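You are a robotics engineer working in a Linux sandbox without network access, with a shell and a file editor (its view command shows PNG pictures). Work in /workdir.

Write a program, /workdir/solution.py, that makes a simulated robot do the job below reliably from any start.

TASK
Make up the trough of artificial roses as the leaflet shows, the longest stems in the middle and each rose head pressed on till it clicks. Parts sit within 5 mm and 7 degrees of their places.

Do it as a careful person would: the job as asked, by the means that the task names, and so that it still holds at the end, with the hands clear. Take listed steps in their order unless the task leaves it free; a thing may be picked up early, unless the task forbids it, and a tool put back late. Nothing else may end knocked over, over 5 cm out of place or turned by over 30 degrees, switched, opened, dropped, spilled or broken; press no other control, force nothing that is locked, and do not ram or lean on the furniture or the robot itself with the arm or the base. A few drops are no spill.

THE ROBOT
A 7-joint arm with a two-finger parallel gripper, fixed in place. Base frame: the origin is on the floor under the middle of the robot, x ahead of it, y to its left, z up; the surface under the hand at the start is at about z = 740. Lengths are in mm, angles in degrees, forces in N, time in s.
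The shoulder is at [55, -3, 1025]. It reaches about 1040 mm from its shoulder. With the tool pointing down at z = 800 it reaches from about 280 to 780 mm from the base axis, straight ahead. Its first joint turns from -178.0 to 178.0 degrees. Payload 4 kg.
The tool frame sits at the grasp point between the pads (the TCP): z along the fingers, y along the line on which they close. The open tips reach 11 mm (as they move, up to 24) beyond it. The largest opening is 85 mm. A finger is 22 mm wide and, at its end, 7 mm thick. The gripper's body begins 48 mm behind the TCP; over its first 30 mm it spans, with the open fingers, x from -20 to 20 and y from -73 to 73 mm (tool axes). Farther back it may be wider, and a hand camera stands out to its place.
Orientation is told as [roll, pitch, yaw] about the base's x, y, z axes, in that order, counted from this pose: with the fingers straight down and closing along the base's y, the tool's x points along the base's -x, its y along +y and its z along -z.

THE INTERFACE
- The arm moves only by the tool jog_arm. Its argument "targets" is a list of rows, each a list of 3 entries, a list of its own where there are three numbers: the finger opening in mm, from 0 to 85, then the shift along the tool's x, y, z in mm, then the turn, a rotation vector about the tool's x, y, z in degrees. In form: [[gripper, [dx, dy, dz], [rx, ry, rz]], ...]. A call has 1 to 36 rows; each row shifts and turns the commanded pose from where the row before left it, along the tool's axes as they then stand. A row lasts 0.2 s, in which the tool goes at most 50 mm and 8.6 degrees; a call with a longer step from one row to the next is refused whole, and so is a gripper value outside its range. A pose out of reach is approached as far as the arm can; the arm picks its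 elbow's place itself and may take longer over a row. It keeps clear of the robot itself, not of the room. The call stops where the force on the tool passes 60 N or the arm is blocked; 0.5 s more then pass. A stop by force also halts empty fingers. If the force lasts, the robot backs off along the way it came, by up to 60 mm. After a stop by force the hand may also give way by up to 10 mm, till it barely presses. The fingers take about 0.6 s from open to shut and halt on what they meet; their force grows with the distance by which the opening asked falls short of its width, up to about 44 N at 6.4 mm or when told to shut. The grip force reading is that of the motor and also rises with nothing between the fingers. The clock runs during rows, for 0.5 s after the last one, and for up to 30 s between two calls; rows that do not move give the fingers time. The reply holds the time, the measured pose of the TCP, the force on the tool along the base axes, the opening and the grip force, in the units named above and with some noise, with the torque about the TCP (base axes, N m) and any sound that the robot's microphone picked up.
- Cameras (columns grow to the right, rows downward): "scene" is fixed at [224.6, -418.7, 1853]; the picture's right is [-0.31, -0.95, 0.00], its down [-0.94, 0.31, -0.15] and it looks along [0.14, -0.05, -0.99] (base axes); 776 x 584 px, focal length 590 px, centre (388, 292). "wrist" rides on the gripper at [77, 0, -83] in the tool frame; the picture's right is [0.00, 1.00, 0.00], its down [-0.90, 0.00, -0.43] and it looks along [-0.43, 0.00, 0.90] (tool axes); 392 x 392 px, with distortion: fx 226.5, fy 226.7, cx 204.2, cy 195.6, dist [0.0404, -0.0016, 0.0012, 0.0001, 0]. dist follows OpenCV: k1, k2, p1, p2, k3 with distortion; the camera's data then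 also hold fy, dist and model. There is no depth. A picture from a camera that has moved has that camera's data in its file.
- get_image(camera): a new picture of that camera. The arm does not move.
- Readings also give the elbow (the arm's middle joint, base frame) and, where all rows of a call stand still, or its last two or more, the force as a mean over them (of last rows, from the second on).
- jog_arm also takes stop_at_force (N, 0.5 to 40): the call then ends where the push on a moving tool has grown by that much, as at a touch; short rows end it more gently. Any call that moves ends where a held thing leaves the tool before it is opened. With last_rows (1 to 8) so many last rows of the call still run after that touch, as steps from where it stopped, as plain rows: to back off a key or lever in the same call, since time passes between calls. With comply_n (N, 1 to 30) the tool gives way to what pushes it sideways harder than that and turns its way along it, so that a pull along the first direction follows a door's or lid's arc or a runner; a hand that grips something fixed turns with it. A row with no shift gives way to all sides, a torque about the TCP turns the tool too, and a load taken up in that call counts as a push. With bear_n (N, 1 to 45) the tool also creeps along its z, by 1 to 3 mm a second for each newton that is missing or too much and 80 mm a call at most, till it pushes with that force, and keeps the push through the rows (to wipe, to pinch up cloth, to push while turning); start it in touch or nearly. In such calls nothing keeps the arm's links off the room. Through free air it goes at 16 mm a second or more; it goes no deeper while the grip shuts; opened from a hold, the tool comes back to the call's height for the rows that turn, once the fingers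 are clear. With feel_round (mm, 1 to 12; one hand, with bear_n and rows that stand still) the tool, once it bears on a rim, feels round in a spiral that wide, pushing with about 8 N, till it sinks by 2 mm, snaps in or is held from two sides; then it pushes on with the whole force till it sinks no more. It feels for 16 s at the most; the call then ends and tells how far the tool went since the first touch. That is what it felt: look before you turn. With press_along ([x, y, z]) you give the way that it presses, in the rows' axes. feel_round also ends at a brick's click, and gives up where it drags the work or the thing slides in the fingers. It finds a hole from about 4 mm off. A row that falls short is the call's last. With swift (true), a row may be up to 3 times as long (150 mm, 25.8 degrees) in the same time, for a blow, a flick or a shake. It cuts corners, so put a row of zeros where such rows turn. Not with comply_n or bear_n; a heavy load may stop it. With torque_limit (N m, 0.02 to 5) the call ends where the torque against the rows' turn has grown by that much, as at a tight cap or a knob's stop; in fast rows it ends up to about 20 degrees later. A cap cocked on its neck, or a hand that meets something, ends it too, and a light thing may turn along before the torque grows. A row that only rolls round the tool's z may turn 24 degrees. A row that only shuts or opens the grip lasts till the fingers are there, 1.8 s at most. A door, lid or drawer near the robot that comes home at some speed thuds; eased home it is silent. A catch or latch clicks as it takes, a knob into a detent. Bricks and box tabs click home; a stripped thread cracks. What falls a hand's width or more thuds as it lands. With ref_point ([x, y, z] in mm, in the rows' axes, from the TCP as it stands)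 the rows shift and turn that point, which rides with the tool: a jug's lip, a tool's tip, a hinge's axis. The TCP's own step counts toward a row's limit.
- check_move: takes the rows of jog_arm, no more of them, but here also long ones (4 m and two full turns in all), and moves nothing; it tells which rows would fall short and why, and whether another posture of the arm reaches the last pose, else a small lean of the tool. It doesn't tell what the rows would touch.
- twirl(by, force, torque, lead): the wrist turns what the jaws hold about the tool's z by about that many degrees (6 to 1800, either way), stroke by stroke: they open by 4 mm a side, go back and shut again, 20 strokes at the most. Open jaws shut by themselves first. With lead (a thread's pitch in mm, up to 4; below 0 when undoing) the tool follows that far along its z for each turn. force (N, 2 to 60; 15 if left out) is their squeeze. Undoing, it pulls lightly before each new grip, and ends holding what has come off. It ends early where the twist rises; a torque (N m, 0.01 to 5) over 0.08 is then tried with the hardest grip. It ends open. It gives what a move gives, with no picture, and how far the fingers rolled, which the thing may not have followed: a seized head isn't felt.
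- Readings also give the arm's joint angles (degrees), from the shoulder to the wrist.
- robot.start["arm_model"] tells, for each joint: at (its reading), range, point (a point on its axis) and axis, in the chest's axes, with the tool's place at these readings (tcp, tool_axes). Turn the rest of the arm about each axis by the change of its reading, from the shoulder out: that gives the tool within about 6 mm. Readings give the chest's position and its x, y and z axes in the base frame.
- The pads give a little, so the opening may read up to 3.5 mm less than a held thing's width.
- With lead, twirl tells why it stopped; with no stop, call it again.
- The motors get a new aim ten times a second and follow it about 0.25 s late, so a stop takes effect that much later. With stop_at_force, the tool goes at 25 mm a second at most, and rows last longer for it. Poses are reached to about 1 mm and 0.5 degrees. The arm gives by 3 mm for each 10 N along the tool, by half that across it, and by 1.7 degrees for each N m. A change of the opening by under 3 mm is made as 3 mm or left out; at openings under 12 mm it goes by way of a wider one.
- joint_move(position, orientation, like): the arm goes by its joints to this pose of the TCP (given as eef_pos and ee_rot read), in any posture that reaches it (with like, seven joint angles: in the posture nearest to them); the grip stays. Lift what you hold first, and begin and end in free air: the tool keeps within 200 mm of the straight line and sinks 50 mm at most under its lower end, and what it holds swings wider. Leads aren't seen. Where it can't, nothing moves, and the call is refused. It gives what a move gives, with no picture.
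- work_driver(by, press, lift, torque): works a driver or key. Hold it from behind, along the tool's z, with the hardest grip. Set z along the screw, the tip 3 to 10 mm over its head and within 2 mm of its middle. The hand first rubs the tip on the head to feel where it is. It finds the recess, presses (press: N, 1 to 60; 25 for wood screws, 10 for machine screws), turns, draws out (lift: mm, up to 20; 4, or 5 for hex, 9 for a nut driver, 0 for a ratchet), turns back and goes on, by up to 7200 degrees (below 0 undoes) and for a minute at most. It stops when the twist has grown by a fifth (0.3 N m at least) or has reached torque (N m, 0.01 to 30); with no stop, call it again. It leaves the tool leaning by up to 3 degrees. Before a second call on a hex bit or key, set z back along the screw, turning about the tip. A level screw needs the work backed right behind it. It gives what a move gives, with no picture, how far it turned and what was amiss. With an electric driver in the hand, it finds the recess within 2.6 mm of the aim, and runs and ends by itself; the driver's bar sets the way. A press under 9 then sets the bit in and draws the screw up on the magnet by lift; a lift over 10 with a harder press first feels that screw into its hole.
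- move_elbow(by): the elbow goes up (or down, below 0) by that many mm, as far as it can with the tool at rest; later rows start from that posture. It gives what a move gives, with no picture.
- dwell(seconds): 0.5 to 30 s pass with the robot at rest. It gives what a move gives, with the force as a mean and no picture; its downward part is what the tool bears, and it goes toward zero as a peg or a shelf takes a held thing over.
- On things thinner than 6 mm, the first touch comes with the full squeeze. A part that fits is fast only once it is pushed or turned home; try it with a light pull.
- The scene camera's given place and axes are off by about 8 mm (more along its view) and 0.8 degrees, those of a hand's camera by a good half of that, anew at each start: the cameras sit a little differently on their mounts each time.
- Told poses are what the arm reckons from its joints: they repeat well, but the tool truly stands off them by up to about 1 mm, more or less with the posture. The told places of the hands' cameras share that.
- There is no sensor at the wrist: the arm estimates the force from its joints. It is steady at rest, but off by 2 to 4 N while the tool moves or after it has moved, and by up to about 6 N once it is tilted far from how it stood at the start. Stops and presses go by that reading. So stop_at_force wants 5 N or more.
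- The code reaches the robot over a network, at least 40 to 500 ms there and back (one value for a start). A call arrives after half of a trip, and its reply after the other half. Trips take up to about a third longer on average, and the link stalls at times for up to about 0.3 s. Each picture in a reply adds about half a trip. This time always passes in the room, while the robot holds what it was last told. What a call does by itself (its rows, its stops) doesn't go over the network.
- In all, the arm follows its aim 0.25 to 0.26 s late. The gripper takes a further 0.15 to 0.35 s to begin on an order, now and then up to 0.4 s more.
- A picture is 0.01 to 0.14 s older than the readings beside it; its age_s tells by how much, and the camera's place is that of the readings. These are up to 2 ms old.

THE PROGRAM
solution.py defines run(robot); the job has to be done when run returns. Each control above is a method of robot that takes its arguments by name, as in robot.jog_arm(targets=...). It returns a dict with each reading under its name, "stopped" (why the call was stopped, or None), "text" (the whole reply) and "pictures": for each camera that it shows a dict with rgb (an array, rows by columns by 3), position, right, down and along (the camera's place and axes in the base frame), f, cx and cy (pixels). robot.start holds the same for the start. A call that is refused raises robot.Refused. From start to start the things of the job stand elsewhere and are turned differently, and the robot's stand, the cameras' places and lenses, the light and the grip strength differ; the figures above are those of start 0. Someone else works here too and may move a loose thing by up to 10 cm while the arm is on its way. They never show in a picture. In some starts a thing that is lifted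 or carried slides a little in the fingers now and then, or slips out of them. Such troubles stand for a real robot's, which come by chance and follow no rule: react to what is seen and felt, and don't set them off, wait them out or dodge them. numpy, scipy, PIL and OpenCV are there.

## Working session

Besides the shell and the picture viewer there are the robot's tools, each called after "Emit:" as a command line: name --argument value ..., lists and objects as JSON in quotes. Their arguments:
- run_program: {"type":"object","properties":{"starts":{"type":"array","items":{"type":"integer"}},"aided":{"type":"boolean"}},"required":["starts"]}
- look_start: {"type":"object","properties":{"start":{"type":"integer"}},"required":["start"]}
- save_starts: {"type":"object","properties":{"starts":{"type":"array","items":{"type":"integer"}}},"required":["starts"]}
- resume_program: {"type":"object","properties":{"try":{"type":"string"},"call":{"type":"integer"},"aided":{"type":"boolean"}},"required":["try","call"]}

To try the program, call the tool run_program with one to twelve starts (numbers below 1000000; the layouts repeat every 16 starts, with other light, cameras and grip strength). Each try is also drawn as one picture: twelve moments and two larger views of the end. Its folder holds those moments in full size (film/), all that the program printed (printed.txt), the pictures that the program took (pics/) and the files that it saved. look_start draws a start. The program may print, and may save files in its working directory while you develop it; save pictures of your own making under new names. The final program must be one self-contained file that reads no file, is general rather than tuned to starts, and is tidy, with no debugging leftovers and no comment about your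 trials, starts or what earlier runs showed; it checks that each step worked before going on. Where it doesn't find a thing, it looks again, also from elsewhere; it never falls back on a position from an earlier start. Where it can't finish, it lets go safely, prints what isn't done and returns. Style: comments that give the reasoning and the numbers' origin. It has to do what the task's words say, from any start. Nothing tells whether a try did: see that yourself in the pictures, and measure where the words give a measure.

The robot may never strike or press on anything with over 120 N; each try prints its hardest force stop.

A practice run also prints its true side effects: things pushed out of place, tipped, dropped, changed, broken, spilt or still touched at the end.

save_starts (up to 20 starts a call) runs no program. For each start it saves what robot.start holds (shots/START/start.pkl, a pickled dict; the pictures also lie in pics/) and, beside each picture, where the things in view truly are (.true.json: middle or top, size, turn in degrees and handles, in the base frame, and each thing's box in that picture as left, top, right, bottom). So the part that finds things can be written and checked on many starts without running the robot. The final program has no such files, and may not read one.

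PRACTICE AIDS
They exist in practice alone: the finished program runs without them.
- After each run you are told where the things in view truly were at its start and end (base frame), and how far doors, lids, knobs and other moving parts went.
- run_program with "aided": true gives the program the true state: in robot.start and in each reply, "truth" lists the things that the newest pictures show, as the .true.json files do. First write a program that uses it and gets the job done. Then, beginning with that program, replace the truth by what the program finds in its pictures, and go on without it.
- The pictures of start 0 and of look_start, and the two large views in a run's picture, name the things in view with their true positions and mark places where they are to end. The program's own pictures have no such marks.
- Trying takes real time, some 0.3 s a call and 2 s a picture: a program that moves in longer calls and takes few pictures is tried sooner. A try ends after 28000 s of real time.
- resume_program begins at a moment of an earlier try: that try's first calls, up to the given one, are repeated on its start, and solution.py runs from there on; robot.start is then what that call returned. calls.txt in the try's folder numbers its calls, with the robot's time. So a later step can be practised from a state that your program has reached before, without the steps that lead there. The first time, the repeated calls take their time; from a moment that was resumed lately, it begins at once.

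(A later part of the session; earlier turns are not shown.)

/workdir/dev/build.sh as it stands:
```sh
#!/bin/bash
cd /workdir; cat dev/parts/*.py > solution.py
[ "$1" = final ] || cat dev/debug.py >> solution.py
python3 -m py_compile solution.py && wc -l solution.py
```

```bash
cd /workdir && cat dev/parts/60_job.py
```

```text
# ---------------------------------------------------------------------------------------------
# Taking, carrying and letting go
# ---------------------------------------------------------------------------------------------
RISE = 50                                       # grips are reached from this far above
CLEAR = 45                                      # and left by going back this far along the fingers


def way_up(R):
    """The steepest direction that stays between the pads."""
    return unit(UP - R[..., 2:, 1] * R[..., 1])


def raised(poses, heights=(0, 5, 10)):
    """Where a thing may be let go over these poses, so that the fingers keep off what is under it."""
    return [pose.shifted(height * UP) for height in heights for pose in poses]


class Hand:
    def __init__(self, arm, eye, scene):
        self.arm, self.eye, self.scene = arm, eye, scene
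        self.held = None
        self.in_hand = None                     # the held thing's pose in the tool frame
        self.origin = None                      # its pose as the fingers closed
        self.gripped = None                     # its in_hand then, and as it has sagged since

    def _rate(self, tools, shapes, opening, width):
        """Costs of tool poses at which the fingers work between opening and width; inf if ruled out."""
        arm, p, R = self.arm, np.array([tool.p for tool in tools]), np.array([tool.R for tool in tools])
        up, back = way_up(R), -R[..., 2]
        ease = np.min([arm.ease(p + way, R) for way in (0, RISE * up, CLEAR * back)], axis=0)
        room = np.where(ease > -4, np.inf, -1)  # as a last resort, right up to the limit
        for way, gap in [(0, width)] + [(way, opening) for way in (0, 12 * up, 28 * up, RISE * up, CLEAR * back)]:
            left = room > 0.5
            if left.any():
                room[left] = np.minimum(room[left], arm.clearance((p + way)[left], R[left], shapes, gap))
        costs = 4 * (10 - room).clip(0) + 30 * (2.5 - room).clip(0) + 1.5 * (14 - ease).clip(0) + 60 * (-ease).clip(0)
        return np.where(room > 0.5, costs, np.inf)

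    def choose_end(self, thing, in_hand, ends):
        """The best of the thing's possible end poses for this grip, or the first of equals: (cost, pose)."""
        tools = [end @ in_hand.inverse() for end in ends]
        costs = self._rate(tools, self.scene.shapes(thing), thing.WIDTH + 10, thing.WIDTH)
        return costs.min(), ends[costs.argmin()]

    def choose_grip(self, thing, grips, ends, pose=None):
        """The best grip that also suits one of the end poses: (cost, grip, opening).

        With pose, the thing is thought to be there.
        """
        tools = [(pose or thing.pose) @ grip for grip, _ in grips]
        shapes, choices = self.scene.shapes(thing), []
        for narrow, opening in enumerate(thing.OPENINGS):
            costs = self._rate(tools, shapes, opening, thing.WIDTH)
            choices += [(cost + own + 12 * narrow, grip, opening) for cost, (grip, own) in zip(costs, grips)]
        best = (np.inf, None, OPEN)
        for cost, grip, opening in sorted(choices, key=lambda choice: choice[0])[:15 if pose else 100]:
            if cost >= best[0]:
                break
            cost += self.choose_end(thing, grip.inverse(), ends)[0]
            if cost < best[0]:
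                best = (cost, grip, opening)
        return best

    def take(self, name, ends):
        """Picks up the handiest loose part of that name, gripped so that it can go to one of the ends.

        A part that is awkward to grip is first laid down at a better place, and so is one that lies on it
        or leaves the fingers no room.
        """
        scene = self.scene
        for shifts_left in (3, 2, 1, 0):
            things = [thing for thing in scene.loose if thing.name == name]
            in_the_way = [thing for thing in things if scene.trough.under(thing.pose(thing.balls()[:, :3]))]
            rated = [(self.choose_grip(thing, thing.grips(), ends)[0], thing) for thing in in_the_way or things]
            cost, thing = min(rated, key=lambda pair: min(pair[0], 500) + 100 * len(scene.lying_on(pair[1])))
            if isinstance(thing, Block) and thing.pose.z[2] < 0.7:
                self.tumble(thing)
                raise Setback(f"the {name} had to be rolled over")
            if isinstance(thing, Head) and thing.pose.z[2] < -0.9:      # it is turned over toward its x
                thing.pose = min(spins(thing.pose.p, -UP),
                                 key=lambda pose: self.choose_grip(thing, thing.holds(), [pose], pose)[0])
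            # What could be shifted, where to, and up to which cost that pays.
            plans = [(other, scene.resting_places(other), np.inf) for other in scene.lying_on(thing)]
            if cost == np.inf and isinstance(thing, Head):
                plans += [(other, scene.resting_places(other), 75) for other in scene.beside(thing, 25)[:2]]
            if cost > 75:
                plans.append((thing, self._handy_places(thing, ends, cost - 25), cost - 30))
            if cost == np.inf:
                plans += [(other, scene.resting_places(other), np.inf) for other in scene.beside(thing, 60)[:2]]
            plans = [(part, places) for part, places, most in plans
                     if places and self.choose_grip(part, part.holds(), raised(places))[0] < most]
            if not (plans and shifts_left):
                break
            part, places = plans[0]
            self.pick(part, part.holds, raised(places))
            scene.loose.append(self.lay(places))
        return self.pick(thing, thing.grips, ends)

    def tumble(self, block):
        """Rolls a block a quarter turn, so that its holes come nearer the top.

        It is set firmly on an edge at 60 degrees, where the gripper still clears the board, and tips
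        the rest of the way. One that is too awkward for that is only shifted to a free place.
        """
        holes = block.pose.z
        block.pose = max((block.pose.nudged((0, 0, 0, roll, 0, 0)) for roll in (0, 90, 180, 270)),
                         key=lambda pose: pose.z[2])
        flat = self.scene.resting_places(block)
        edgewise = [place.nudged((0, 0, 6, 60 * way, 0, 0))
                    for place in flat for way in (1, -1) if way * holes @ block.pose.y > -0.5]
        if not flat:
            raise Setback(f"there is no place for the {block.name}")
        if self.choose_grip(block, block.grips(), edgewise)[1]:
            self.pick(block, block.grips, edgewise)
            end = self.choose_end(block, self.in_hand, edgewise)[1]
            self.lower([end.shifted(25 * UP), end])
            self.release()
        else:
            self.pick(block, block.holds, raised(flat))
            self.lay(flat)

    def _handy_places(self, thing, ends, most):
        """Some free places from which taking the thing to the ends would cost less than most."""
        trial, rated = copy.copy(thing), []
        for trial.pose in self.scene.resting_places(thing):
            rated.append((self.choose_grip(thing, trial.grips(), ends, trial.pose)[0], trial.pose))
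        return [place for cost, place in rated if cost < min(most, min(cost for cost, _ in rated) + 20)]

    def pick(self, thing, grips, ends):
        """Measures a loose part, takes it by the best that the function grips offers, and lifts it."""
        arm, scene = self.arm, self.scene
        views = scene.locate(thing)
        _, grip, opening = self.choose_grip(thing, grips(), ends)
        if grip is None:
            raise Setback(f"the {thing.name} can't be reached")
        tool = thing.pose @ grip
        up = way_up(tool.R)
        arm.grip(opening)
        arm.travel(tool.shifted(RISE * up), scene.roomy())
        # The arm's error differs by a millimetre between postures, so this picture counts most.
        scene.measure(thing, views + 3 * [self.eye.snap()])
        tool = thing.pose @ grip
        arm.line(tool.shifted(RISE * up))
        if arm.line(tool, 5, stop_at_force=7):
            arm.line(tool.shifted(RISE * up))
            raise Setback(f"the hand met something on its way to the {thing.name}")
        arm.grip(0)
        if not self._fills(thing):
            arm.grip(opening)
            arm.line(tool.shifted(RISE * up))
            raise Setback(f"the fingers did not close on the {thing.name}")
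        scene.loose.remove(thing)
        self.held, self.origin, self.gripped = thing, thing.pose, grip.inverse()
        thing.on_peg = False
        self._hold(self.gripped)
        if arm.line(tool.shifted(40 * up), 10):
            raise Setback(f"the {thing.name} did not come up")
        return thing

    def _fills(self, thing):
        """Whether the opening fits the thing; the pads give 3.5, and a block held aslant reads wider."""
        return -4 < self.arm.gap - thing.WIDTH < 6

    def _hold(self, in_hand):
        balls = self.held.balls()
        self.in_hand, self.arm.load = in_hand, np.c_[in_hand(balls[:, :3]), balls[:, 3]]

    def sight(self, target, marks, end, measure):
        """Takes two pictures of the target's marks from beside the pose end, and gives them to the function measure.

        They also gauge the held thing. With the hand turned as it will be at the end, the arm's own
        errors are the same, and drop out.
        """
        arm, scene, thing = self.arm, self.scene, self.held
        shapes, screens = scene.roomy(), scene.shapes(target)
        greens = shapes_of(t for t in scene.loose + scene.placed if isinstance(t, (Block, Stem)) and t is not target)
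        greens += target.shapes()[1:]           # a stem's leaves
        ends = [end.shifted(reach * heading(a)) for reach in (55, 80) for a in range(0, 360, 30)]
        costs = []
        for pose in ends:
            thing.pose, tool = pose, pose @ self.in_hand.inverse()
            view, p, R = self.eye.foresee(tool), tool.p[None], tool.R[None]
            unseen = ~view.shows(view.project(marks)) | hidden(marks, view.pose.p, screens + thing.shapes())
            # Green on green gives no edges: follow the lines of sight on beyond the points.
            past = [points + 12 * unit(points - view.pose.p) for points in (marks, thing.tips())]
            muddled = sum(hidden(points, 2 * points - view.pose.p, greens, 300).mean() for points in past)
            free = arm.ease(p, R)[0] > 1 and arm.clearance(p, R, shapes, load=arm.load)[0] > 10
            costs.append(3 * unseen.mean() + 3 * muddled + norm(pose.p - end.p) / 200 if free else np.inf)
        sides = [self.eye.foresee(pose @ self.in_hand.inverse()).pose.p - marks.mean(axis=0) for pose in ends]
        pairs = [(costs[i] + 1.1 * costs[j] - min(angle(level(sides[i]), level(sides[j])), 70) / 35, i, j)
                 for i, j in itertools.permutations(range(len(ends)), 2)]
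        cost, *chosen = min(pairs)
        if cost == np.inf:
            raise Setback(f"there is no room beside the {target.name}")
        views = []
        for k in chosen:
            arm.travel(ends[k] @ self.in_hand.inverse(), shapes)
            views.append(self.eye.snap())
            self.gauge(views[-1])
        measure(views)
        if self.eye.last is not views[-1]:      # it took more pictures, and the thing may have slid on that detour
            arm.travel(views[-1].tool, shapes)
            self.gauge(self.eye.snap())

    def gauge(self, view, screens=()):
        """Measures how the thing sits now.

        A shift along the camera's line of sight does not show. So each measure starts from the
        grip, and expects what happens there: the thing slides the way it hangs, now or as it was
        lifted, and it may turn between the pads: a stem by its weight, a block where it meets something.
        """
        thing, tool, view = self.held, view.tool, copy.copy(view)
        thing.screens, view.screens = list(screens), []
        if isinstance(thing, Stem):             # a rack gives its height; one taken lying may sit 6 mm off
            sag = thing.sag(view, self.gripped, 3.5 if self.origin.z[2] > 0.9 else 8)
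            self.gripped = Pose().nudged((0, 0, 0, 0, sag, 0)) @ self.gripped
        up = way_up(tool.R)
        hang = Pose(tool.p, axes(up, np.cross(tool.y, up)))
        across = 0.7 + 2.5 * norm(level(tool.R @ self.gripped.R @ self.origin.R[2]))
        best = (0.3, tool @ self.in_hand)
        for pivot, slide in itertools.product(thing.PIVOTS, (0, 8)):
            thing.pose = (tool.nudged((0, 0, 0, 0, pivot, 0)) @ self.gripped).shifted(-slide * up)
            agreed = fit(thing, [view], (12, 8, 5, 3, 3, 2), (across, 0.7, 4, 0.7, 0.4 * len(thing.PIVOTS), 0.7), hang)
            if agreed > best[0] + 0.05:
                best = (agreed, thing.pose)
            if agreed > 0.55:
                break
        thing.pose = best[1]
        self._hold(tool.inverse() @ thing.pose)
        return best[0]

    def suppose(self, offset):
        """Takes the thing to sit that far off along the pads, where pictures tell least.

        That is for after a second miss: one alone may come from a slide, which the next pictures show.
        """
        self._hold(self.in_hand.shifted(offset * unit(np.cross(EY, self.arm.aim.R[2]))))

    def lower(self, path, force=7):
        """Takes the held thing through the poses of a path until it bears; gives the height that is left."""
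        arm, tools = self.arm, [pose @ self.in_hand.inverse() for pose in path]
        arm.travel(tools[0].shifted(8 * UP), self.scene.shapes())
        self.eye.snap()                         # for where the tool truly is, to half a millimetre
        arm.line(tools[0])
        rows = [row for a, b in zip(tools, tools[1:]) for row in a.steps_to(b, 3, 1.5) + [b, b]]
        arm.follow(rows, stop_at_force=force)
        if not self._fills(self.held):
            raise Setback(f"the {self.held.name} has slipped out")
        return (arm.pose.p - tools[-1].p)[2]

    def back_off(self, height):
        self.arm.line(self.arm.aim.shifted(height * UP), 10)

    def lay(self, places):
        """Sets the held thing down at the best of these poses."""
        cost, end = self.choose_end(self.held, self.in_hand, raised(places))
        if cost == np.inf:
            raise Setback(f"there is no place for the {self.held.name}")
        self.lower([end.shifted(25 * UP), end])
        thing = self.release()
        thing.pose = min(places, key=lambda place: norm(place.p - end.p) + norm(place.turn_to(end)))
        thing.surface = self.scene.surface(end.p)
        return thing

    def put_back(self):
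        """Sets down what is still held: where it came from, or else on a free place."""
        if self.held:
            self.arm.grip(0)
        for back in (True, False):
            if self.held and self._fills(self.held):
                with contextlib.suppress(Setback):
                    self.lay([self.origin] if back else self.scene.resting_places(self.held))
        self.held = self.arm.load = None
        self.arm.grip(OPEN)

    def release(self):
        """Opens and lifts the hand clear; gives the thing."""
        arm, thing = self.arm, self.held
        thing.pose, self.held, arm.load = arm.pose @ self.in_hand, None, None
        arm.grip(thing.WIDTH + 10)
        arm.follow([arm.aim])
        arm.line(arm.aim.shifted(-CLEAR * arm.aim.z), 10)
        return thing

    def right(self, head, end):
        """Holds a head that sits on its stem and swings it to the pose end, if the fingers have room."""
        arm = self.arm
        _, grip, opening = self.choose_grip(head, head.holds(), [end])
        if grip is None:
            return
        tool = head.pose @ grip
        arm.grip(opening)
        arm.travel(tool.shifted(RISE * way_up(tool.R)), self.scene.roomy())
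        self.eye.snap()
        if not arm.line(tool, 5, stop_at_force=7):
            arm.grip(0)
            arm.follow(arm.aim.steps_to(end @ grip, 1, 6) + 2 * [end @ grip])
            arm.grip(opening)
            arm.follow([arm.aim])
        arm.line(arm.aim.shifted(-CLEAR * tool.z), 10)


# ---------------------------------------------------------------------------------------------
# The job
# ---------------------------------------------------------------------------------------------
def spins(place, z=UP):
    """Poses at a place for a round thing, turned every way."""
    return [Pose(place, axes(z, heading(a))) for a in range(0, 360, 15)]


class Job:
    def __init__(self, robot):
        self.arm = Arm(robot)
        self.eye = Eye(robot, self.arm)
        self.scene = Scene(self.arm, self.eye)
        self.hand = Hand(self.arm, self.eye, self.scene)
        self.plumb = set()                      # the holes whose finished roses have been checked
        self.rightings_left = [3] * 6

    def seat_block(self, bay):
        scene, hand, trough = self.scene, self.hand, self.scene.trough

        def ends():
            return raised(scene.seats(bay), (10, 14, 18))    # the fingers have to stay over the rim

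        block = hand.take(Block.name, ends())
        for _ in range(3):
            end = hand.choose_end(block, hand.in_hand, ends())[1]
            before = trough.pose
            hand.sight(trough, trough.landmarks(bay), end.shifted(65 * UP), partial(scene.track_trough, bay))
            end = trough.pose @ before.inverse() @ end
            # Sliding the trough takes 5 N. A block that catches turns in the fingers, which only a picture tells.
            hand.lower(trough.way_in(bay, end), force=14)
            hand.gauge(self.eye.snap(), trough.shapes())
            if trough.pose.local(block.corners() - 50 * block.pose.z)[:, 2].max() < -4:
                break
            hand.back_off(50)
        else:
            raise Setback("the block does not go into its bay")
        hand.release()
        block.pose, scene.blocks[bay] = max(scene.seats(bay), key=lambda seat: seat.x @ end.x), block
        scene.confirm(block)

    def plant_stem(self, hole):
        scene, hand, trough, bay = self.scene, self.hand, self.scene.trough, hole // 3
        stem = hand.take(STEMS[hole], spins(scene.hole(hole)))
        for offset in (0, 0, 4, -4, 8, -8):     # a hole catches the foot from 3.5 off
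            end = hand.choose_end(stem, hand.in_hand, spins(scene.hole(hole)))[1]
            hand.sight(trough, trough.landmarks(bay), end.shifted(60 * UP), partial(scene.track_trough, bay))
            hand.suppose(offset)
            end = Pose(scene.hole(hole), axes(UP, end.x))
            if hand.lower([end.shifted(40 * UP), end]) < 15:
                break
            hand.back_off(30)
        else:
            raise Setback("the stem does not go into its hole")
        hand.release()
        stem.pose, scene.stems[hole] = end, stem
        try:
            scene.measure_lean(hole)
        except Setback:
            scene.forget(stem)
            raise

    def press_head(self, hole):
        arm, scene, hand, stem = self.arm, self.scene, self.hand, self.scene.stems[hole]
        head = hand.take(HEADS[hole], spins(stem.top - Head.SOCKET * UP))
        for offset in (0, 0, 3, -3, 5, -5):
            end = hand.choose_end(head, hand.in_hand, spins(stem.top - Head.SOCKET * UP))[1]
            marks = stem.pose([6 * heading(a) + (stem.length - z) * UP for a in range(0, 360, 90) for z in (4, 20)])
            hand.sight(stem, marks, end.shifted(32 * UP), partial(scene.measure_lean, hole))
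            hand.suppose(offset)
            end = Pose(stem.top - Head.SOCKET * stem.pose.z, axes(stem.pose.z, end.x))
            arm.sounds = ""
            if 3 < hand.lower([end.shifted(16 * end.z), end.shifted(-4 * end.z)]) < 9:
                break
            hand.back_off(20)
        else:
            raise Setback("the head does not go onto its stem")
        # A stem has 2 degrees of play in its hole. It is set plumb, so that the push runs along it.
        stem.pose = Pose(scene.hole(hole), axes(UP, stem.pose.x))
        end = Pose(stem.top - Head.SOCKET * UP, axes(UP, end.x))
        tool = end @ hand.in_hand.inverse()

        def push(height):
            arm.line(Pose(level(tool.p) + height * UP, tool.R), 1)

        # The arm yields, so each step adds some 3 N. The click takes about 20 N, and from 45 N the
        # head would slide in the fingers. It is 2 mm from home at the touch.
        touch = arm.pose.p[2]
        for depth in np.arange(7, 45, 2.5):
            push(touch - depth)
            if "snap" in arm.sounds or arm.force[2] > 36 or arm.pose.p[2] < touch - 6:
                break
        push(arm.pose.p[2] + 0.3)
        if "snap" not in arm.sounds:
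            raise Setback("the head does not click")
        hand.release()
        head.pose, scene.heads[hole] = end, head
        scene.confirm(head)

    def set_plumb(self, hole):
        """A jolt may have swung a rose over by its play, up to 6 mm at the head. Then it is stood up again."""
        scene, stem, head = self.scene, self.scene.stems[hole], self.scene.heads[hole]
        scene.measure_lean(hole)
        head.pose = stem.pose.nudged((0, 0, stem.length - Head.SOCKET, 0, 0, 0))
        plumb = Pose(scene.hole(hole) + (stem.length - Head.SOCKET) * UP, axes(UP, head.pose.x))
        astray = norm(head.pose((0, 0, 22)) - plumb((0, 0, 22)))
        if astray < (3 if self.rightings_left[hole] else 5):    # 5 are allowed, and the measure is good to 2
            self.plumb.add(hole)
        elif self.rightings_left[hole]:
            self.rightings_left[hole] -= 1
            self.plumb -= {hole - 1, hole + 1}                  # they may get a jolt in turn
            self.hand.right(head, plumb)
        else:
            raise Setback(f"the {head.name} stands {astray:.1f} mm out of plumb")

    def steps(self):
        """What is left to do, in the leaflet's order: the steps, their places and what they are about."""
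        scene, holes = self.scene, (0, 5, 1, 4, 2, 3)
        return ([(self.seat_block, bay, Block.name) for bay in (0, 1) if bay not in scene.blocks]
                + [(self.plant_stem, hole, STEMS[hole]) for hole in holes if hole not in scene.stems]
                + [(self.press_head, hole, HEADS[hole]) for hole in holes if hole not in scene.heads]
                + [(self.set_plumb, hole, f"the check of rose {hole + 1}")
                   for hole in range(6) if hole not in self.plumb])

    def work(self):
        """Gives up after six setbacks in a row that no further part in its place has made good."""
        scene, setbacks, fewest = self.scene, 0, len(self.steps())
        while self.steps() and setbacks < 6:
            try:
                if not scene.known:
                    scene.survey()
                step, place, _ = self.steps()[0]
                step(place)
                if len(self.steps()) < fewest:
                    setbacks, fewest = 0, len(self.steps())
                if not self.steps():
                    scene.review()
            except Setback as setback:
                print(f"Setback: {setback}.")
                setbacks, scene.known = setbacks + 1, False
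                self.hand.put_back()
        if not scene.known:
            with contextlib.suppress(Setback):
                scene.withdraw()
        left = [name for _, _, name in self.steps()]
        print(f"Not done: {', '.join(left)}." if left else "The trough is made up.")


def run(robot):
    Job(robot).work()
```

```bash
cd /workdir && head -50 runs/047_start158/calls.txt | cut -c1-200; cat runs/047_start158/pics/004_wrist.json; cat dev/mont.py; ls runs/047_start158/pics/*.png | wc -l; nproc
```

```text
1 1.0 s jog_arm
2 1.9 s jog_arm
3 3.1 s jog_arm
4 3.1 s get_image
5 6.2 s jog_arm
6 9.3 s jog_arm
7 10.5 s move_elbow
8 10.6 s get_image
9 11.6 s jog_arm
10 11.6 s get_image
11 12.8 s jog_arm
12 12.9 s get_image
13 15.3 s jog_arm
14 15.4 s get_image
15 16.4 s jog_arm
16 16.4 s get_image
17 17.6 s jog_arm
18 17.7 s get_image
19 18.8 s jog_arm
20 20.3 s jog_arm
21 21.7 s move_elbow
22 21.8 s get_image
23 22.8 s jog_arm
24 22.8 s get_image
25 24.0 s jog_arm
26 24.1 s get_image
27 25.3 s jog_arm
28 26.1 s move_elbow
29 26.2 s get_image
30 27.4 s jog_arm
31 28.3 s move_elbow
32 29.4 s jog_arm
33 30.3 s move_elbow
34 31.8 s jog_arm
35 32.7 s move_elbow
36 34.1 s jog_arm
37 35.3 s move_elbow
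38 35.4 s get_image
39 38.2 s jog_arm
40 38.2 s get_image
41 50.2 s jog_arm
42 50.2 s get_image
43 51.8 s jog_arm
44 53.1 s jog_arm
45 54.8 s jog_arm
46 54.9 s get_image
47 61.0 s jog_arm
48 62.4 s move_elbow
49 62.4 s get_image
50 64.2 s jog_arm
{"position": [185.6, -473.9, 1251.8], "right": [-0.3436, 0.9232, -0.1724], "down": [0.9344, 0.3543, 0.0357], "along": [0.094, -0.1489, -0.9844], "f": 226.5, "cx": 204.2, "cy": 195.6, "fy": 226.7, "dist": [0.0404, -0.0016, 0.0012, 0.0001, 0], "model": "radial", "age_s": 0.043}import sys,cv2,numpy as np
def mont(files,out='/tmp/a.png',cols=2,scale=2.0,gain=1.0):
    ims=[]
    for f in files:
        im=cv2.imread(f) if isinstance(f,str) else f
        im=cv2.resize(im,None,fx=scale,fy=scale,interpolation=cv2.INTER_CUBIC if scale>=1 else cv2.INTER_AREA)
        im=np.clip(im*gain,0,255).astype(np.uint8)
        if isinstance(f,str): cv2.putText(im,f.split('/')[-1],(4,14),0,0.5,(0,255,255),1)
        ims.append(im)
    h=max(i.shape[0] for i in ims);w=max(i.shape[1] for i in ims)
    rows=(len(ims)+cols-1)//cols
    M=np.zeros((rows*h,cols*w,3),np.uint8)
    for k,i in enumerate(ims): M[k//cols*h:k//cols*h+i.shape[0],k%cols*w:k%cols*w+i.shape[1]]=i
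    cv2.imwrite(out,M)
if __name__=='__main__':
    mont(sys.argv[4:],cols=int(sys.argv[1]),scale=float(sys.argv[2]),gain=float(sys.argv[3]))
339
2
```

```bash
cd /workdir && ls runs/047_start158/pics/*_wrist.png | sed -n 18,45p | xargs -n1 basename | tr '\n' ' '; python3 dev/mont.py 4 1.0 1.5 $(ls runs/047_start158/pics/*_wrist.png | sed -n 22,37p)
```

```text
063_wrist.png 068_wrist.png 070_wrist.png 073_wrist.png 075_wrist.png 079_wrist.png 084_wrist.png 093_wrist.png 095_wrist.png 097_wrist.png 1004_wrist.png 1011_wrist.png 1013_wrist.png 1016_wrist.png 101_wrist.png 1029_wrist.png 1032_wrist.png 1035_wrist.png 1040_wrist.png 1043_wrist.png 1046_wrist.png 1053_wrist.png 1055_wrist.png 1062_wrist.png 1069_wrist.png 1078_wrist.png 107_wrist.png 1083_wrist.png 
```

View /tmp/a.png

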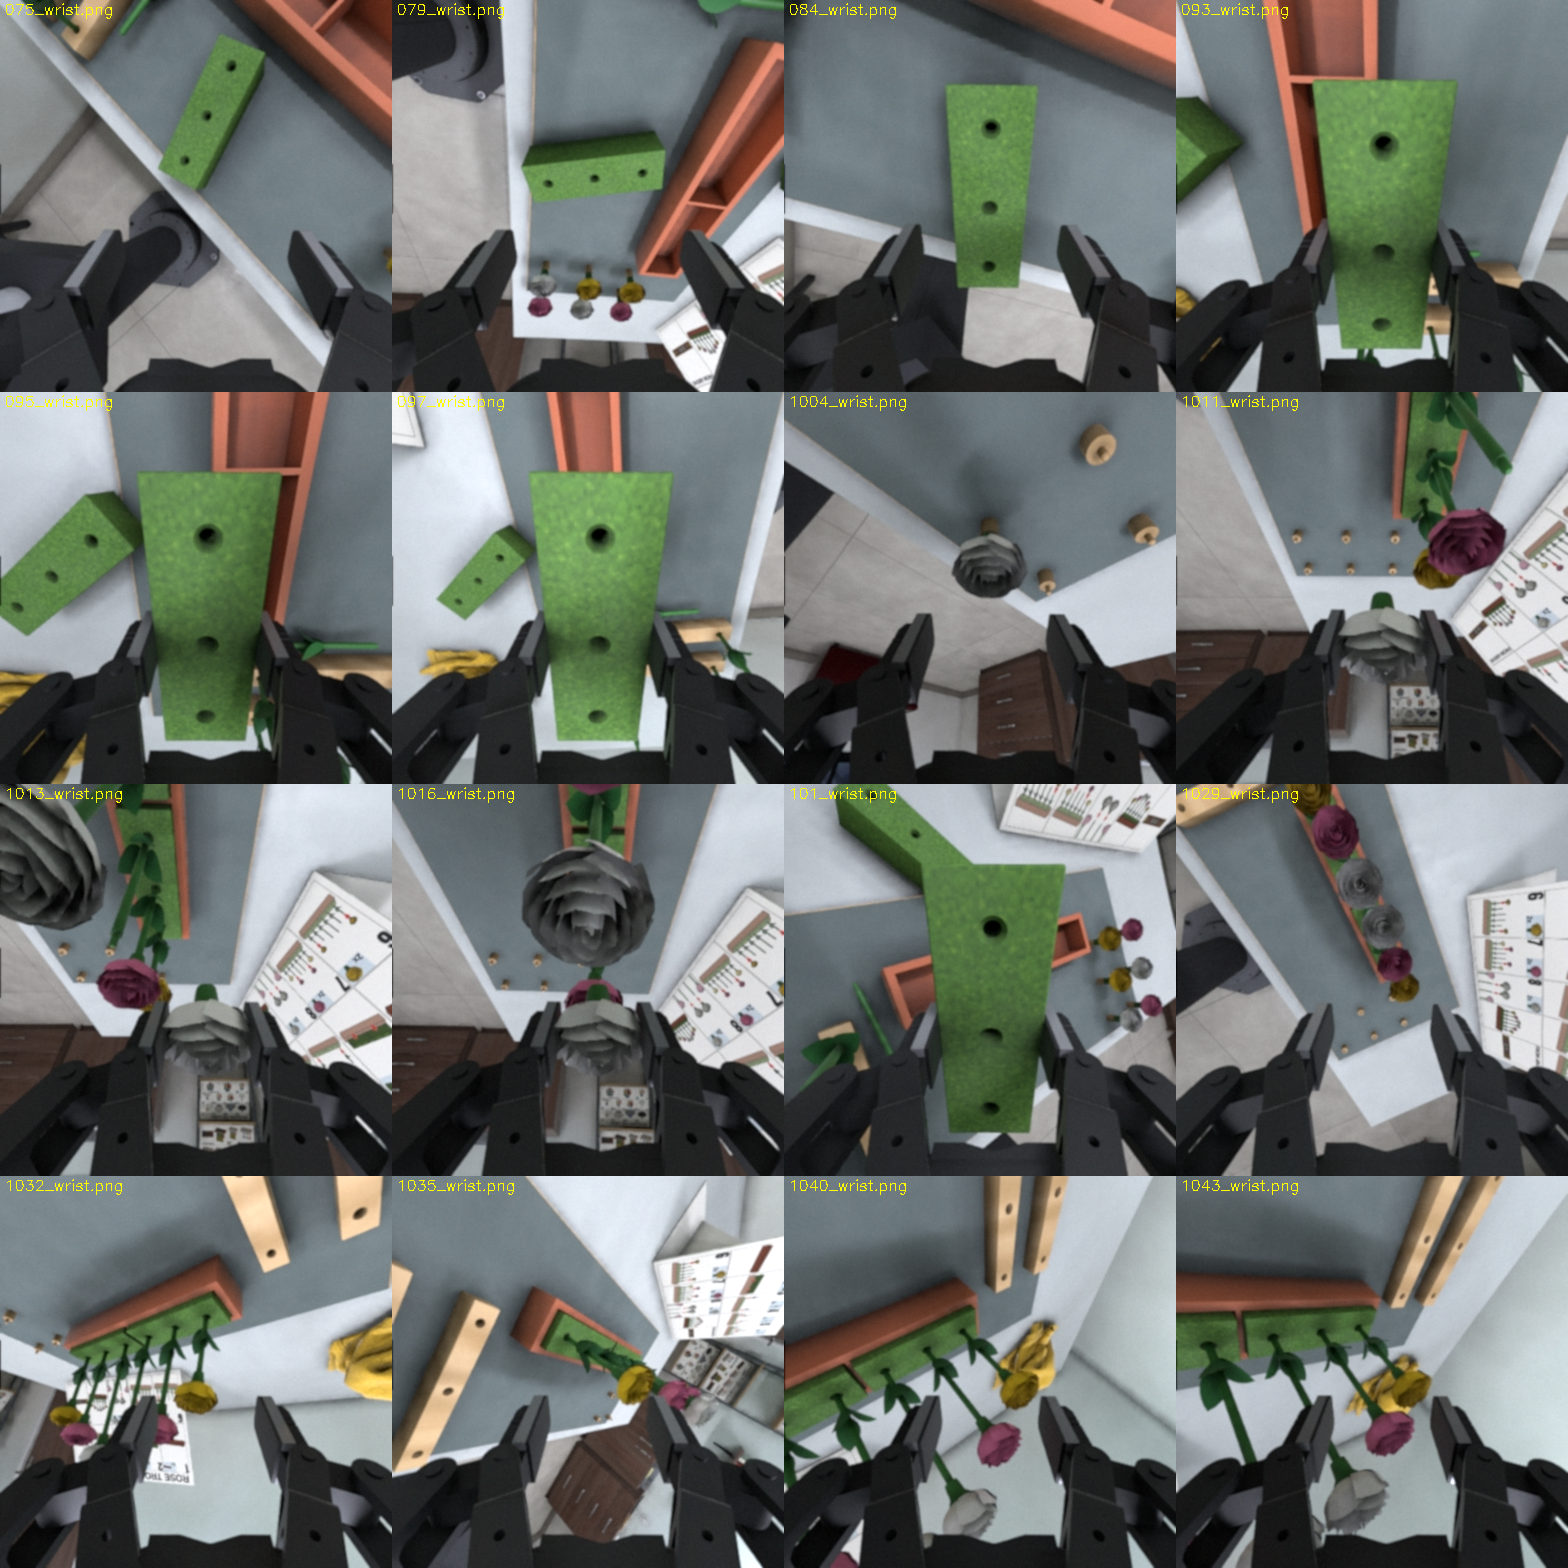

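```bash
cd /workdir && ls dev/*.txt dev/trial.py 2>/dev/null; dev/build.sh
```

```text
dev/resume.txt
2620 solution.py
```

Emit:
run_program --starts '[158,162]' --aided true

```text
start 158: the program ran to its end; ended at 1166 s after 740 calls; force stops 0; side effects: none; picture: runs/048_start158/film.png
truly, at the start (base frame, mm): moss block middle [360.0, -336.0, 774.0], turned 153.0 degrees; moss block middle [625.0, -512.0, 770.0], turned 173.0 degrees; short stem middle [530.0, -113.0, 815.0], turned -135.0 degrees; medium stem middle [585.0, -167.0, 831.0], turned -135.0 degrees; long stem middle [593.0, -280.0, 845.0], turned -79.0 degrees; long stem middle [538.0, -276.0, 759.0], turned -139.0 degrees; medium stem middle [642.0, -223.0, 831.0], turned -135.0 degrees; short stem middle [477.0, -166.0, 815.0], turned -135.0 degrees; yellow rose head middle [219.0, -530.0, 787.0], turned -135.0 degrees; pink rose head middle [223.0, -640.0, 787.0], turned -135.0 degrees; white rose head middle [163.0, -474.0, 787.0], turned -135.0 degrees; white rose head middle [166.0, -583.0, 787.0], turned -135.0 degrees; pink rose head middle [109.0, -527.0, 787.0], turned -135.0 degrees; yellow rose head middle [276.0, -587.0, 787.0], turned -135.0 degrees; flower trough middle [450.0, -451.0, 772.0], turned -135.0 degrees; flower kit board middle [414.0, -414.0, 758.0], turned -135.0 degrees
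truly, at the end (base frame, mm): moss block middle [505.0, -395.0, 782.0], turned 45.0 degrees; moss block middle [395.0, -507.0, 782.0], turned 45.0 degrees; short stem middle [356.0, -546.0, 835.0], turned 144.0 degrees; medium stem middle [504.0, -400.0, 850.0], turned 168.0 degrees; long stem middle [467.0, -436.0, 865.0], turned 149.0 degrees; long stem middle [435.0, -468.0, 865.0], turned -56.0 degrees; medium stem middle [393.0, -503.0, 850.0], turned 35.0 degrees; short stem middle [541.0, -362.0, 835.0], turned 165.0 degrees; yellow rose head middle [541.0, -359.0, 910.0], turned -60.0 degrees; pink rose head middle [396.0, -506.0, 940.0], turned -90.0 degrees; white rose head middle [432.0, -470.0, 970.0], turned -90.0 degrees; white rose head middle [468.0, -433.0, 970.0], turned -90.0 degrees; pink rose head middle [505.0, -396.0, 940.0], turned -105.0 degrees; yellow rose head middle [358.0, -543.0, 910.0], turned -135.0 degrees; flower trough middle [450.0, -450.0, 772.0], turned -135.0 degrees; flower kit board middle [414.0, -414.0, 758.0], turned -135.0 degrees
The trough is made up.
pics 168 calls 740 cpu 135 wall 1532 clock 1165.9

start 162: the program ran to its end; ended at 1598 s after 984 calls; force stops 0; side effects: none; picture: runs/048_start162/film.png
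truly, at the start (base frame, mm): moss block middle [472.0, -214.0, 774.0], turned 24.0 degrees; moss block middle [683.0, -510.0, 765.0], turned -119.0 degrees; short stem middle [600.0, -42.0, 815.0], turned -135.0 degrees; medium stem middle [656.0, -96.0, 831.0], turned -135.0 degrees; long stem middle [660.0, -208.0, 845.0], turned -135.0 degrees; long stem middle [603.0, -149.0, 846.0], turned -135.0 degrees; medium stem middle [713.0, -153.0, 831.0], turned -135.0 degrees; short stem middle [547.0, -95.0, 815.0], turned -135.0 degrees; yellow rose head middle [290.0, -460.0, 787.0], turned -135.0 degrees; pink rose head middle [293.0, -569.0, 787.0], turned -135.0 degrees; white rose head middle [233.0, -403.0, 787.0], turned -135.0 degrees; white rose head middle [237.0, -513.0, 787.0], turned -135.0 degrees; pink rose head middle [180.0, -456.0, 787.0], turned -135.0 degrees; yellow rose head middle [346.0, -516.0, 787.0], turned -135.0 degrees; flower trough middle [521.0, -380.0, 772.0], turned -135.0 degrees; flower kit board middle [484.0, -343.0, 758.0], turned -135.0 degrees
truly, at the end (base frame, mm): moss block middle [576.0, -326.0, 782.0], turned -135.0 degrees; moss block middle [466.0, -436.0, 782.0], turned -135.0 degrees; short stem middle [428.0, -475.0, 836.0], turned 153.0 degrees; medium stem middle [574.0, -322.0, 850.0], turned 39.0 degrees; long stem middle [502.0, -404.0, 865.0], turned -178.0 degrees; long stem middle [543.0, -360.0, 865.0], turned -47.0 degrees; medium stem middle [470.0, -438.0, 850.0], turned -119.0 degrees; short stem middle [608.0, -288.0, 835.0], turned 70.0 degrees; yellow rose head middle [430.0, -469.0, 910.0], turned -1.0 degrees; pink rose head middle [576.0, -325.0, 940.0], turned -75.0 degrees; white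 rose head middle [540.0, -363.0, 970.0], turned -75.0 degrees; white rose head middle [502.0, -400.0, 970.0], turned -105.0 degrees; pink rose head middle [466.0, -437.0, 940.0], turned -105.0 degrees; yellow rose head middle [612.0, -289.0, 910.0], turned 45.0 degrees; flower trough middle [521.0, -380.0, 772.0], turned -135.0 degrees; flower kit board middle [484.0, -343.0, 758.0], turned -135.0 degrees
Setback: the moss block is not where it was.
Setback: a move ended early: stopped in row 5: the held thing left the tool; the commanded pose is now the measured one.
Setback: a move ended early: stopped in row 4: the held thing left the tool; the commanded pose is now the measured one.
The trough is made up.
pics 236 calls 984 cpu 180 wall 1991 clock 1597.4
```

```bash
cd /workdir && cp dev/solution_047_final.py solution.py && head -30 runs/048_start158/notes.txt | cut -c1-200; head -50 runs/048_start158/calls.txt | cut -c1-60 | paste - - - - ; ls runs/047_start158/pics/0[0-5]?_wrist.png | xargs -n1 basename | tr '\n' ' '; grep -n "def screws" -A22 dev/parts/20_arm.py
```

```text
[67|p20] survey table 738.1 zeros [-0.    0.04  0.    0.04  0.17  0.1   0.02] missing [] 
    trough err[-1.3 -1.8 -1.9] t0.0/0 
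    moss block err[ 1.4 -3.9 -1.4] t0.0/4 
    moss block err[-0.6 -0.7 -0. ] t3.5/0 
    long stem err[-3.  -5.3  1.7] t96.8/96 
    long stem err[-4.7 -2.8 -1.6] t4.1/4 
    medium stem err[-2.8  0.8 -2.5] t2.2/2 
    medium stem err[-4.2 -0.7 -2.4] t2.3/2 
    short stem err[-3.8  1.1 -1.4] t0.6/0 
    short stem err[-3.7  0.3 -1.4] t0.5/0 
    pink rose head err[-2.1 -5.9 -1.9] t0.0/0 
    pink rose head err[-2.6 -3.1 -1.9] t0.0/0 
    yellow rose head err[-1.6 -3.  -1.9] t0.0/0 
    yellow rose head err[-2.  -4.2 -1.9] t0.0/0 
    white rose head err[-1.  -4.5 -1.9] t0.0/0 
    white rose head err[ 1.4 -6.9 -1.9] t0.0/0
[67|p20] ===== seat_block 0 clock 79.6
[67|p20] grip moss block 30.0 (array([ 0.,  0., 29.]), 20) (72,) 0.1s
[67|p20] grip moss block 0.0 (array([ 0.,  0., 29.]), 0) (72,) 0.6s
[72|p22] measure 1 [21, 22] moss block err[-1.8 -1.1 -1. ] t0.0/0 q0.71 moved 1.6
[72|p22] grip moss block 0.0 (array([ 0.,  0., 29.]), 0) (72,) 0.5s
[76|p23] measure 2 [21, 22, 23, 23, 23] moss block err[-2.1 -0.8 -0.7] t0.0/0 q0.78 moved 0.5
[83|p24] gauge 3 moss block err[-0.9 -1.5 -0.9] t0.4/0 q0.85 tip moved [-0.7 -0.1 -0. ] [-0.1  0.1 -0. ]
[85|p25] gauge 4 moss block err[-1.  -1.1 -1.3] t0.2/0 q0.95 tip moved [0.  0.1 0. ] [-0.1  0.   0.1]
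[85|p25] measure 5 [24, 25] trough err[-1.4 -1.1 -1.3] t0.0/0 q0.96 moved 1.0
[89|p26] lower left -1.4 force [1.1 1.  0.6]
[90|p27] gauge 6 moss block err[-1.1 -1.5 -0.8] t0.3/0 q0.91 tip moved [-0.1 -0.1  0.2] [ 0.1 -0.3 -0. ]
[99|p29] measure 7 [28, 29] trough err[-2.1 -1.6 -1.2] t0.0/0 q0.66 moved 0.8
[99|p29] confirm [28, 29] moss block err[-1.5 -1.1 -1.2] t0.0/0 True q0.90 off [-0.1 -0.8 -1.8]
[99|p29] ===== seat_block 1 clock 129.4
1 1.0 s jog_arm	2 1.9 s jog_arm	3 3.1 s jog_arm	4 3.1 s get_image
5 4.4 s jog_arm	6 5.9 s jog_arm	7 5.9 s get_image	8 7.8 s jog_arm
9 9.2 s jog_arm	10 10.5 s move_elbow	11 12.7 s jog_arm	12 13.9 s move_elbow
13 13.9 s get_image	14 14.9 s jog_arm	15 15.0 s get_image	16 16.2 s jog_arm
17 16.2 s get_image	18 18.7 s jog_arm	19 18.7 s get_image	20 19.7 s jog_arm
21 19.8 s get_image	22 21.0 s jog_arm	23 21.0 s get_image	24 22.2 s jog_arm
25 23.9 s jog_arm	26 24.0 s get_image	27 25.0 s jog_arm	28 25.0 s get_image
29 26.2 s jog_arm	30 26.3 s get_image	31 27.1 s jog_arm	32 28.3 s jog_arm
33 28.3 s get_image	34 29.6 s jog_arm	35 30.7 s jog_arm	36 31.9 s jog_arm
37 33.2 s jog_arm	38 34.1 s move_elbow	39 34.1 s get_image	40 37.0 s jog_arm
41 37.0 s get_image	42 46.6 s jog_arm	43 46.7 s get_image	44 48.1 s jog_arm
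45 49.5 s jog_arm	46 51.0 s jog_arm	47 51.1 s get_image	48 56.9 s jog_arm
49 58.8 s move_elbow	50 58.9 s get_image		
000_wrist.png 004_wrist.png 009_wrist.png 012_wrist.png 014_wrist.png 016_wrist.png 018_wrist.png 021_wrist.png 025_wrist.png 028_wrist.png 030_wrist.png 033_wrist.png 044_wrist.png 046_wrist.png 049_wrist.png 053_wrist.png 057_wrist.png 83:    def screws(self):
84-        """For each joint as it stands: the shift and turn, in the base frame, that one more degree gives the hand."""
85-        return np.array([np.r_[np.radians(np.cross(moved(point), moved.R @ axis)), moved.R @ axis]
86-                         for moved, point, axis
87-                         in zip(self.chain(self.reply["joint angles"]), self.joints, self.model["axis"])])
88-
89-    def righted(self, told, screws):
90-        """The true pose of the tool or its camera."""
91-        return Pose().nudged(self.zeros @ screws) @ told
92-
93-    # ---- kinematics, for arrays of places p and tool directions z
94-    def _links(self, p, z):
95-        """Elbow, wrist, the shoulder's distance to it, and the axes of the elbow and wrist joints."""
96-        wrist = p - self.hand * z
97-        reach = norm(wrist - self.shoulder)
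98-        out = unit(wrist - self.shoulder)
99-        hinge = unit(np.cross(UP, out))
100-        along = np.clip((reach ** 2 + self.upper ** 2 - self.fore ** 2) / (2 * reach), 0, self.upper)
101-        elbow = (self.shoulder + along[..., None] * out
102-                 + np.sqrt(self.upper ** 2 - along ** 2)[..., None] * np.cross(out, hinge))
103-        return elbow, wrist, reach, hinge, unit(np.cross(wrist - elbow, z))
104-
105-    def roll(self, p, R):
```

```bash
cd /workdir && sed -n 1,82p dev/parts/20_arm.py; sed -n 105,135p dev/parts/20_arm.py; cat dev/ctest.py | head -60
```

```text
# ---------------------------------------------------------------------------------------------
# The arm: reach, clearance, paths
# ---------------------------------------------------------------------------------------------
OPEN = 85.0


class Setback(Exception):
    """A step did not go as planned; the caller looks again and tries anew."""


def finger_tip(opening):
    """How far the tips reach beyond the TCP: they swing on 57.5 mm links, from 11 to 24 mm."""
    return np.sqrt(57.5 ** 2 - (37 - (OPEN - opening) / 2) ** 2) - 33


def hand_balls(opening, mount):
    """Balls (x, y, z, radius in the tool frame) that cover fingers, gripper, camera and wrist."""
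    half, tip = opening / 2, finger_tip(opening)
    side = [(x, half + 3.7, tip - back, 3.7) for x in (-7.3, 0, 7.3) for back in (3.7, 11, 18, 26, 34)]
    side += [(x, half + y, tip, 0) for x in (-11, 11) for y in (0, 7)]
    side += [(x, half + y, tip - back, r) for x in (-5, 5) for y, back, r in ((8, 20, 6), (11, 33, 8))]
    inner, outer = np.array([half + 8, tip - 44.5]), np.array([half + 25.5, tip - 51])
    knuckle = np.array([55 + 7 * opening / OPEN, -63 - 24 * opening / OPEN])
    for t in (0, 0.33, 0.66, 1):
        side += [(x, *(inner + t * ([13, -77] - inner)), 7.5) for x in (-12, 0, 12)]
        side.append((0, *(outer + t * (knuckle - outer)), 11))
    side += [(0, 20, -68, 21), (0, 40, -80, 16), (62, 24, -160, 26)]
    middle = [(0, 0, -68, 21), (0, 0, -100, 41), (0, 0, -128, 42), (0, 0, -165, 49), (0, 0, -205, 49),
              (0, 0, -255, 52), (0, 0, -310, 58), (62, 0, -160, 26), (55, 0, -120, 18),
              (*mount((0, 0, -10)), 23)]
    side = np.array(side, float)
    return np.vstack([side, side * [1, -1, 1, 1], middle])


class Arm:
    """Moves the tool along checked paths, with the elbow up and the wrist bent one way."""

    def __init__(self, robot):
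        self.robot = robot
        self.reply = robot.start
        self.opening = OPEN                     # the commanded opening
        self.load = None                        # balls of the held thing, in the tool frame
        self.sounds = ""
        self.rng = np.random.default_rng(0)
        self.model = model = robot.start["arm_model"]
        self.joints = joints = np.array(model["point"]) + robot.start["chest position"]
        self.shoulder = np.array([*joints[0, :2], joints[1, 2]])
        self.upper, self.fore = norm(joints[3] - joints[1]), norm(joints[5] - joints[3])
        self.hand = norm(np.array(model["tcp"]) - model["point"][5])
        self.mount = NOMINAL_MOUNT              # the hand camera in the tool frame
        self.zeros = np.zeros(7)                # what has to be added to the joints' readings
        self.aim = self.pose                    # the commanded pose, from which rows count

    # ---- readings
    @property
    def pose(self):
        rotation = Rotation.from_euler("xyz", self.reply["ee_rot"], degrees=True).as_matrix()
        return self.righted(Pose(self.reply["eef_pos"], rotation @ TOOL_AT_ZERO), self.screws())

    @property
    def force(self):
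        return np.array(self.reply["force"], float)

    @property
    def gap(self):
        return self.reply["opening"]

    @property
    def awry(self):
        """Whether the joints differ from the reach model's: bent the other way, wound up or at a stop."""
        angles = np.array(self.reply["joint angles"])
        return (min(angles[1], angles[5]) < 0 or abs(angles[6] - self.roll(self.aim.p, self.aim.R)) > 90
                or np.any(np.abs(angles) > np.max(self.model["range"], axis=1) - 1))

    def chain(self, angles):
        """How the base and each link have moved, at these joint angles, from where the model has them."""
        moves = [Pose()]
        for point, axis, by in zip(self.joints, self.model["axis"], np.subtract(angles, self.model["at"])):
            moves.append(moves[-1] @ Pose(point, turn(axis, by)) @ Pose(-point))
        return moves

    def roll(self, p, R):
        """The last joint's angle."""
        pitch = self._links(p, R[..., 2])[4]
        return np.degrees(np.arctan2(np.sum(pitch * R[..., 0], -1), -np.sum(pitch * R[..., 1], -1)))

    def with_roll(self, p, z, roll):
        """The tool's axes for a direction and an angle of the last joint."""
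        pitch = self._links(p, z)[4]
        across, roll = np.cross(z, pitch), np.radians(roll)[..., None]
        x = np.sin(roll) * pitch + np.cos(roll) * across
        return np.stack([x, np.cross(z, x), z], axis=-1)

    def ease(self, p, R):
        """How far poses keep from the joints' limits and from postures in which joints race.

        Those are a straight elbow or wrist and an upright upper arm. Below 0 is to be shunned, and
        the reach ends at -4.5. The unit is about a degree; 2 mm of reach count as one.
        """
        z = R[..., 2]
        elbow, wrist, reach, hinge, pitch = self._links(p, z)
        bend = angle(wrist - elbow, z)
        lean = 90 - angle(elbow - self.shoulder, level(wrist - self.shoulder))
        return np.min([(self.upper + self.fore - 9 - reach) / 2, (reach - 290) / 2, lean - 7,
                       (norm(level(wrist - self.shoulder)) - 220) / 2, bend - 22, 113 - bend,
                       125 - angle(hinge, pitch), 160 - np.abs(self.roll(p, R))], axis=0)

    def gaps(self, p, R, shapes, opening=None, load=None):
        """For each pose and shape, the least distance from hand, forearm and load to it."""
        balls = hand_balls(self.opening if opening is None else opening, self.mount)
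        if load is not None:
            balls = np.vstack([balls, load])
"""replays calibration (+3 oblique views), the stem search, head aim and trough tracking"""
import sys,re,time; sys.path.insert(0,'/workdir/dev')
from lib import *
def recal(run,quiet=False):
    d=pickle.load(open(f'/workdir/runs/{run}/log.pkl','rb'))
    class R: start=d['start']
    job=Job(R); arm,eye=job.arm,job.eye
    def mk(l):
        arm.reply=l['reply']; v=View(l['pic'],eye.grey,eye.fix,l['reply']['opening']); v.screws=arm.screws(); v.told=arm.righted(v.told,v.screws)
        v.tool=v.told@NOMINAL_MOUNT.inverse(); v.truth=l.get('truth'); v.reply=l['reply']; return v
    V=[mk(l) for l in d['log'][:20]]
    same=lambda i:norm(V[i].pose.turn_to(V[i+1].pose))<1 and norm(V[i].pose.turn_to(V[i+2].pose))<1
    k=next(i for i in range(8) if same(i) and same(i+3) and same(i+6))
    tr,_=Trough.find(V[k-1],795); eye.last=V[k+11]; t=time.process_time()
    ok=eye.calibrate(V[k-1:k+12],tr)
    T=next(t for l in d['log'] for t in l['truth'] or [] if 'trough' in t['name'])
    if not quiet: print(run,ok,'zeros',arm.zeros.round(2),'terr',(tr.pose((0,0,-23))-T['centre']).round(1),f'{time.process_time()-t:.0f}s',end=' ')
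    return d,[mk(l) for l in d['log']],tr,k,job
if __name__=='__main__':
  for run in sys.argv[1:]:
    d,V,tr,k,job=recal(run); table=tr.pose.p[2]-55
    f=[f for f in d['fits'] if 'survey' in f][0]; S=[thing_of(s) for s in f['survey']]
    solids=shapes_of([tr]+[s for s in S if isinstance(s,Block)])
    found,_=Stem.find([V[i] for i in (k+3,k+6,k+9,k+10,k+11,k+12)],table,lambda p:table+13,solids,[],np.random.default_rng(0))
    print('stems',len(found),end=' ')
    ground=Pose(level(tr.pose.p)+table*UP,tr.pose.R)
    pts,col=map(np.concatenate,zip(*[relief(V[i:i+3]) for i in (k,k+3,k+6)]))
    fx=[Box(Pose(p,R),2*h) for p,R,h in f['fixed']]
    known=solids+shapes_of(found)+fx[1:]+[Cloud(f['clutter'],4)]
    keep=(np.abs(pts[:,2]-table-70)<55)&~np.isin(col,('green','wood'))&(fx[0].distance(pts)<250)&(norm(level(pts-job.arm.shoulder))>250)&(pts[:,2]>table+34)
    keep[keep]=distance(known,pts[keep])>14
    M=[m for m,a in lumps(pts[keep],45)]
    print('lumps',len(M),ground.local(crowd_middle(M,200)).round()[:2])
    o=[]
    for n,f in enumerate(d['fits']):
        if 'before' in f and f['before'][0][0]=='Trough':
            T=[t for i in f['views'] for t in V[i].truth or [] if 'trough' in t['name']]
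            t=copy.copy(tr); t.screens=shapes_of([thing_of(s) for s in f['scene'][1:]]); q=t.refine([V[i] for i in f['views']])
            if q>=.5: tr=t
            if T: o.append((q,*tr.pose.R.T[:2]@(tr.pose((0,0,-23))-T[-1]['centre'])))
    o=np.array(o)
    if len(o): print('   trough n',len(o),'fail',(o[:,0]<.5).sum(),'along',np.percentile(o[:,1],(0,10,50,90,100)).round(1),'across',np.percentile(o[:,2],(0,10,50,90,100)).round(1),flush=True)
```

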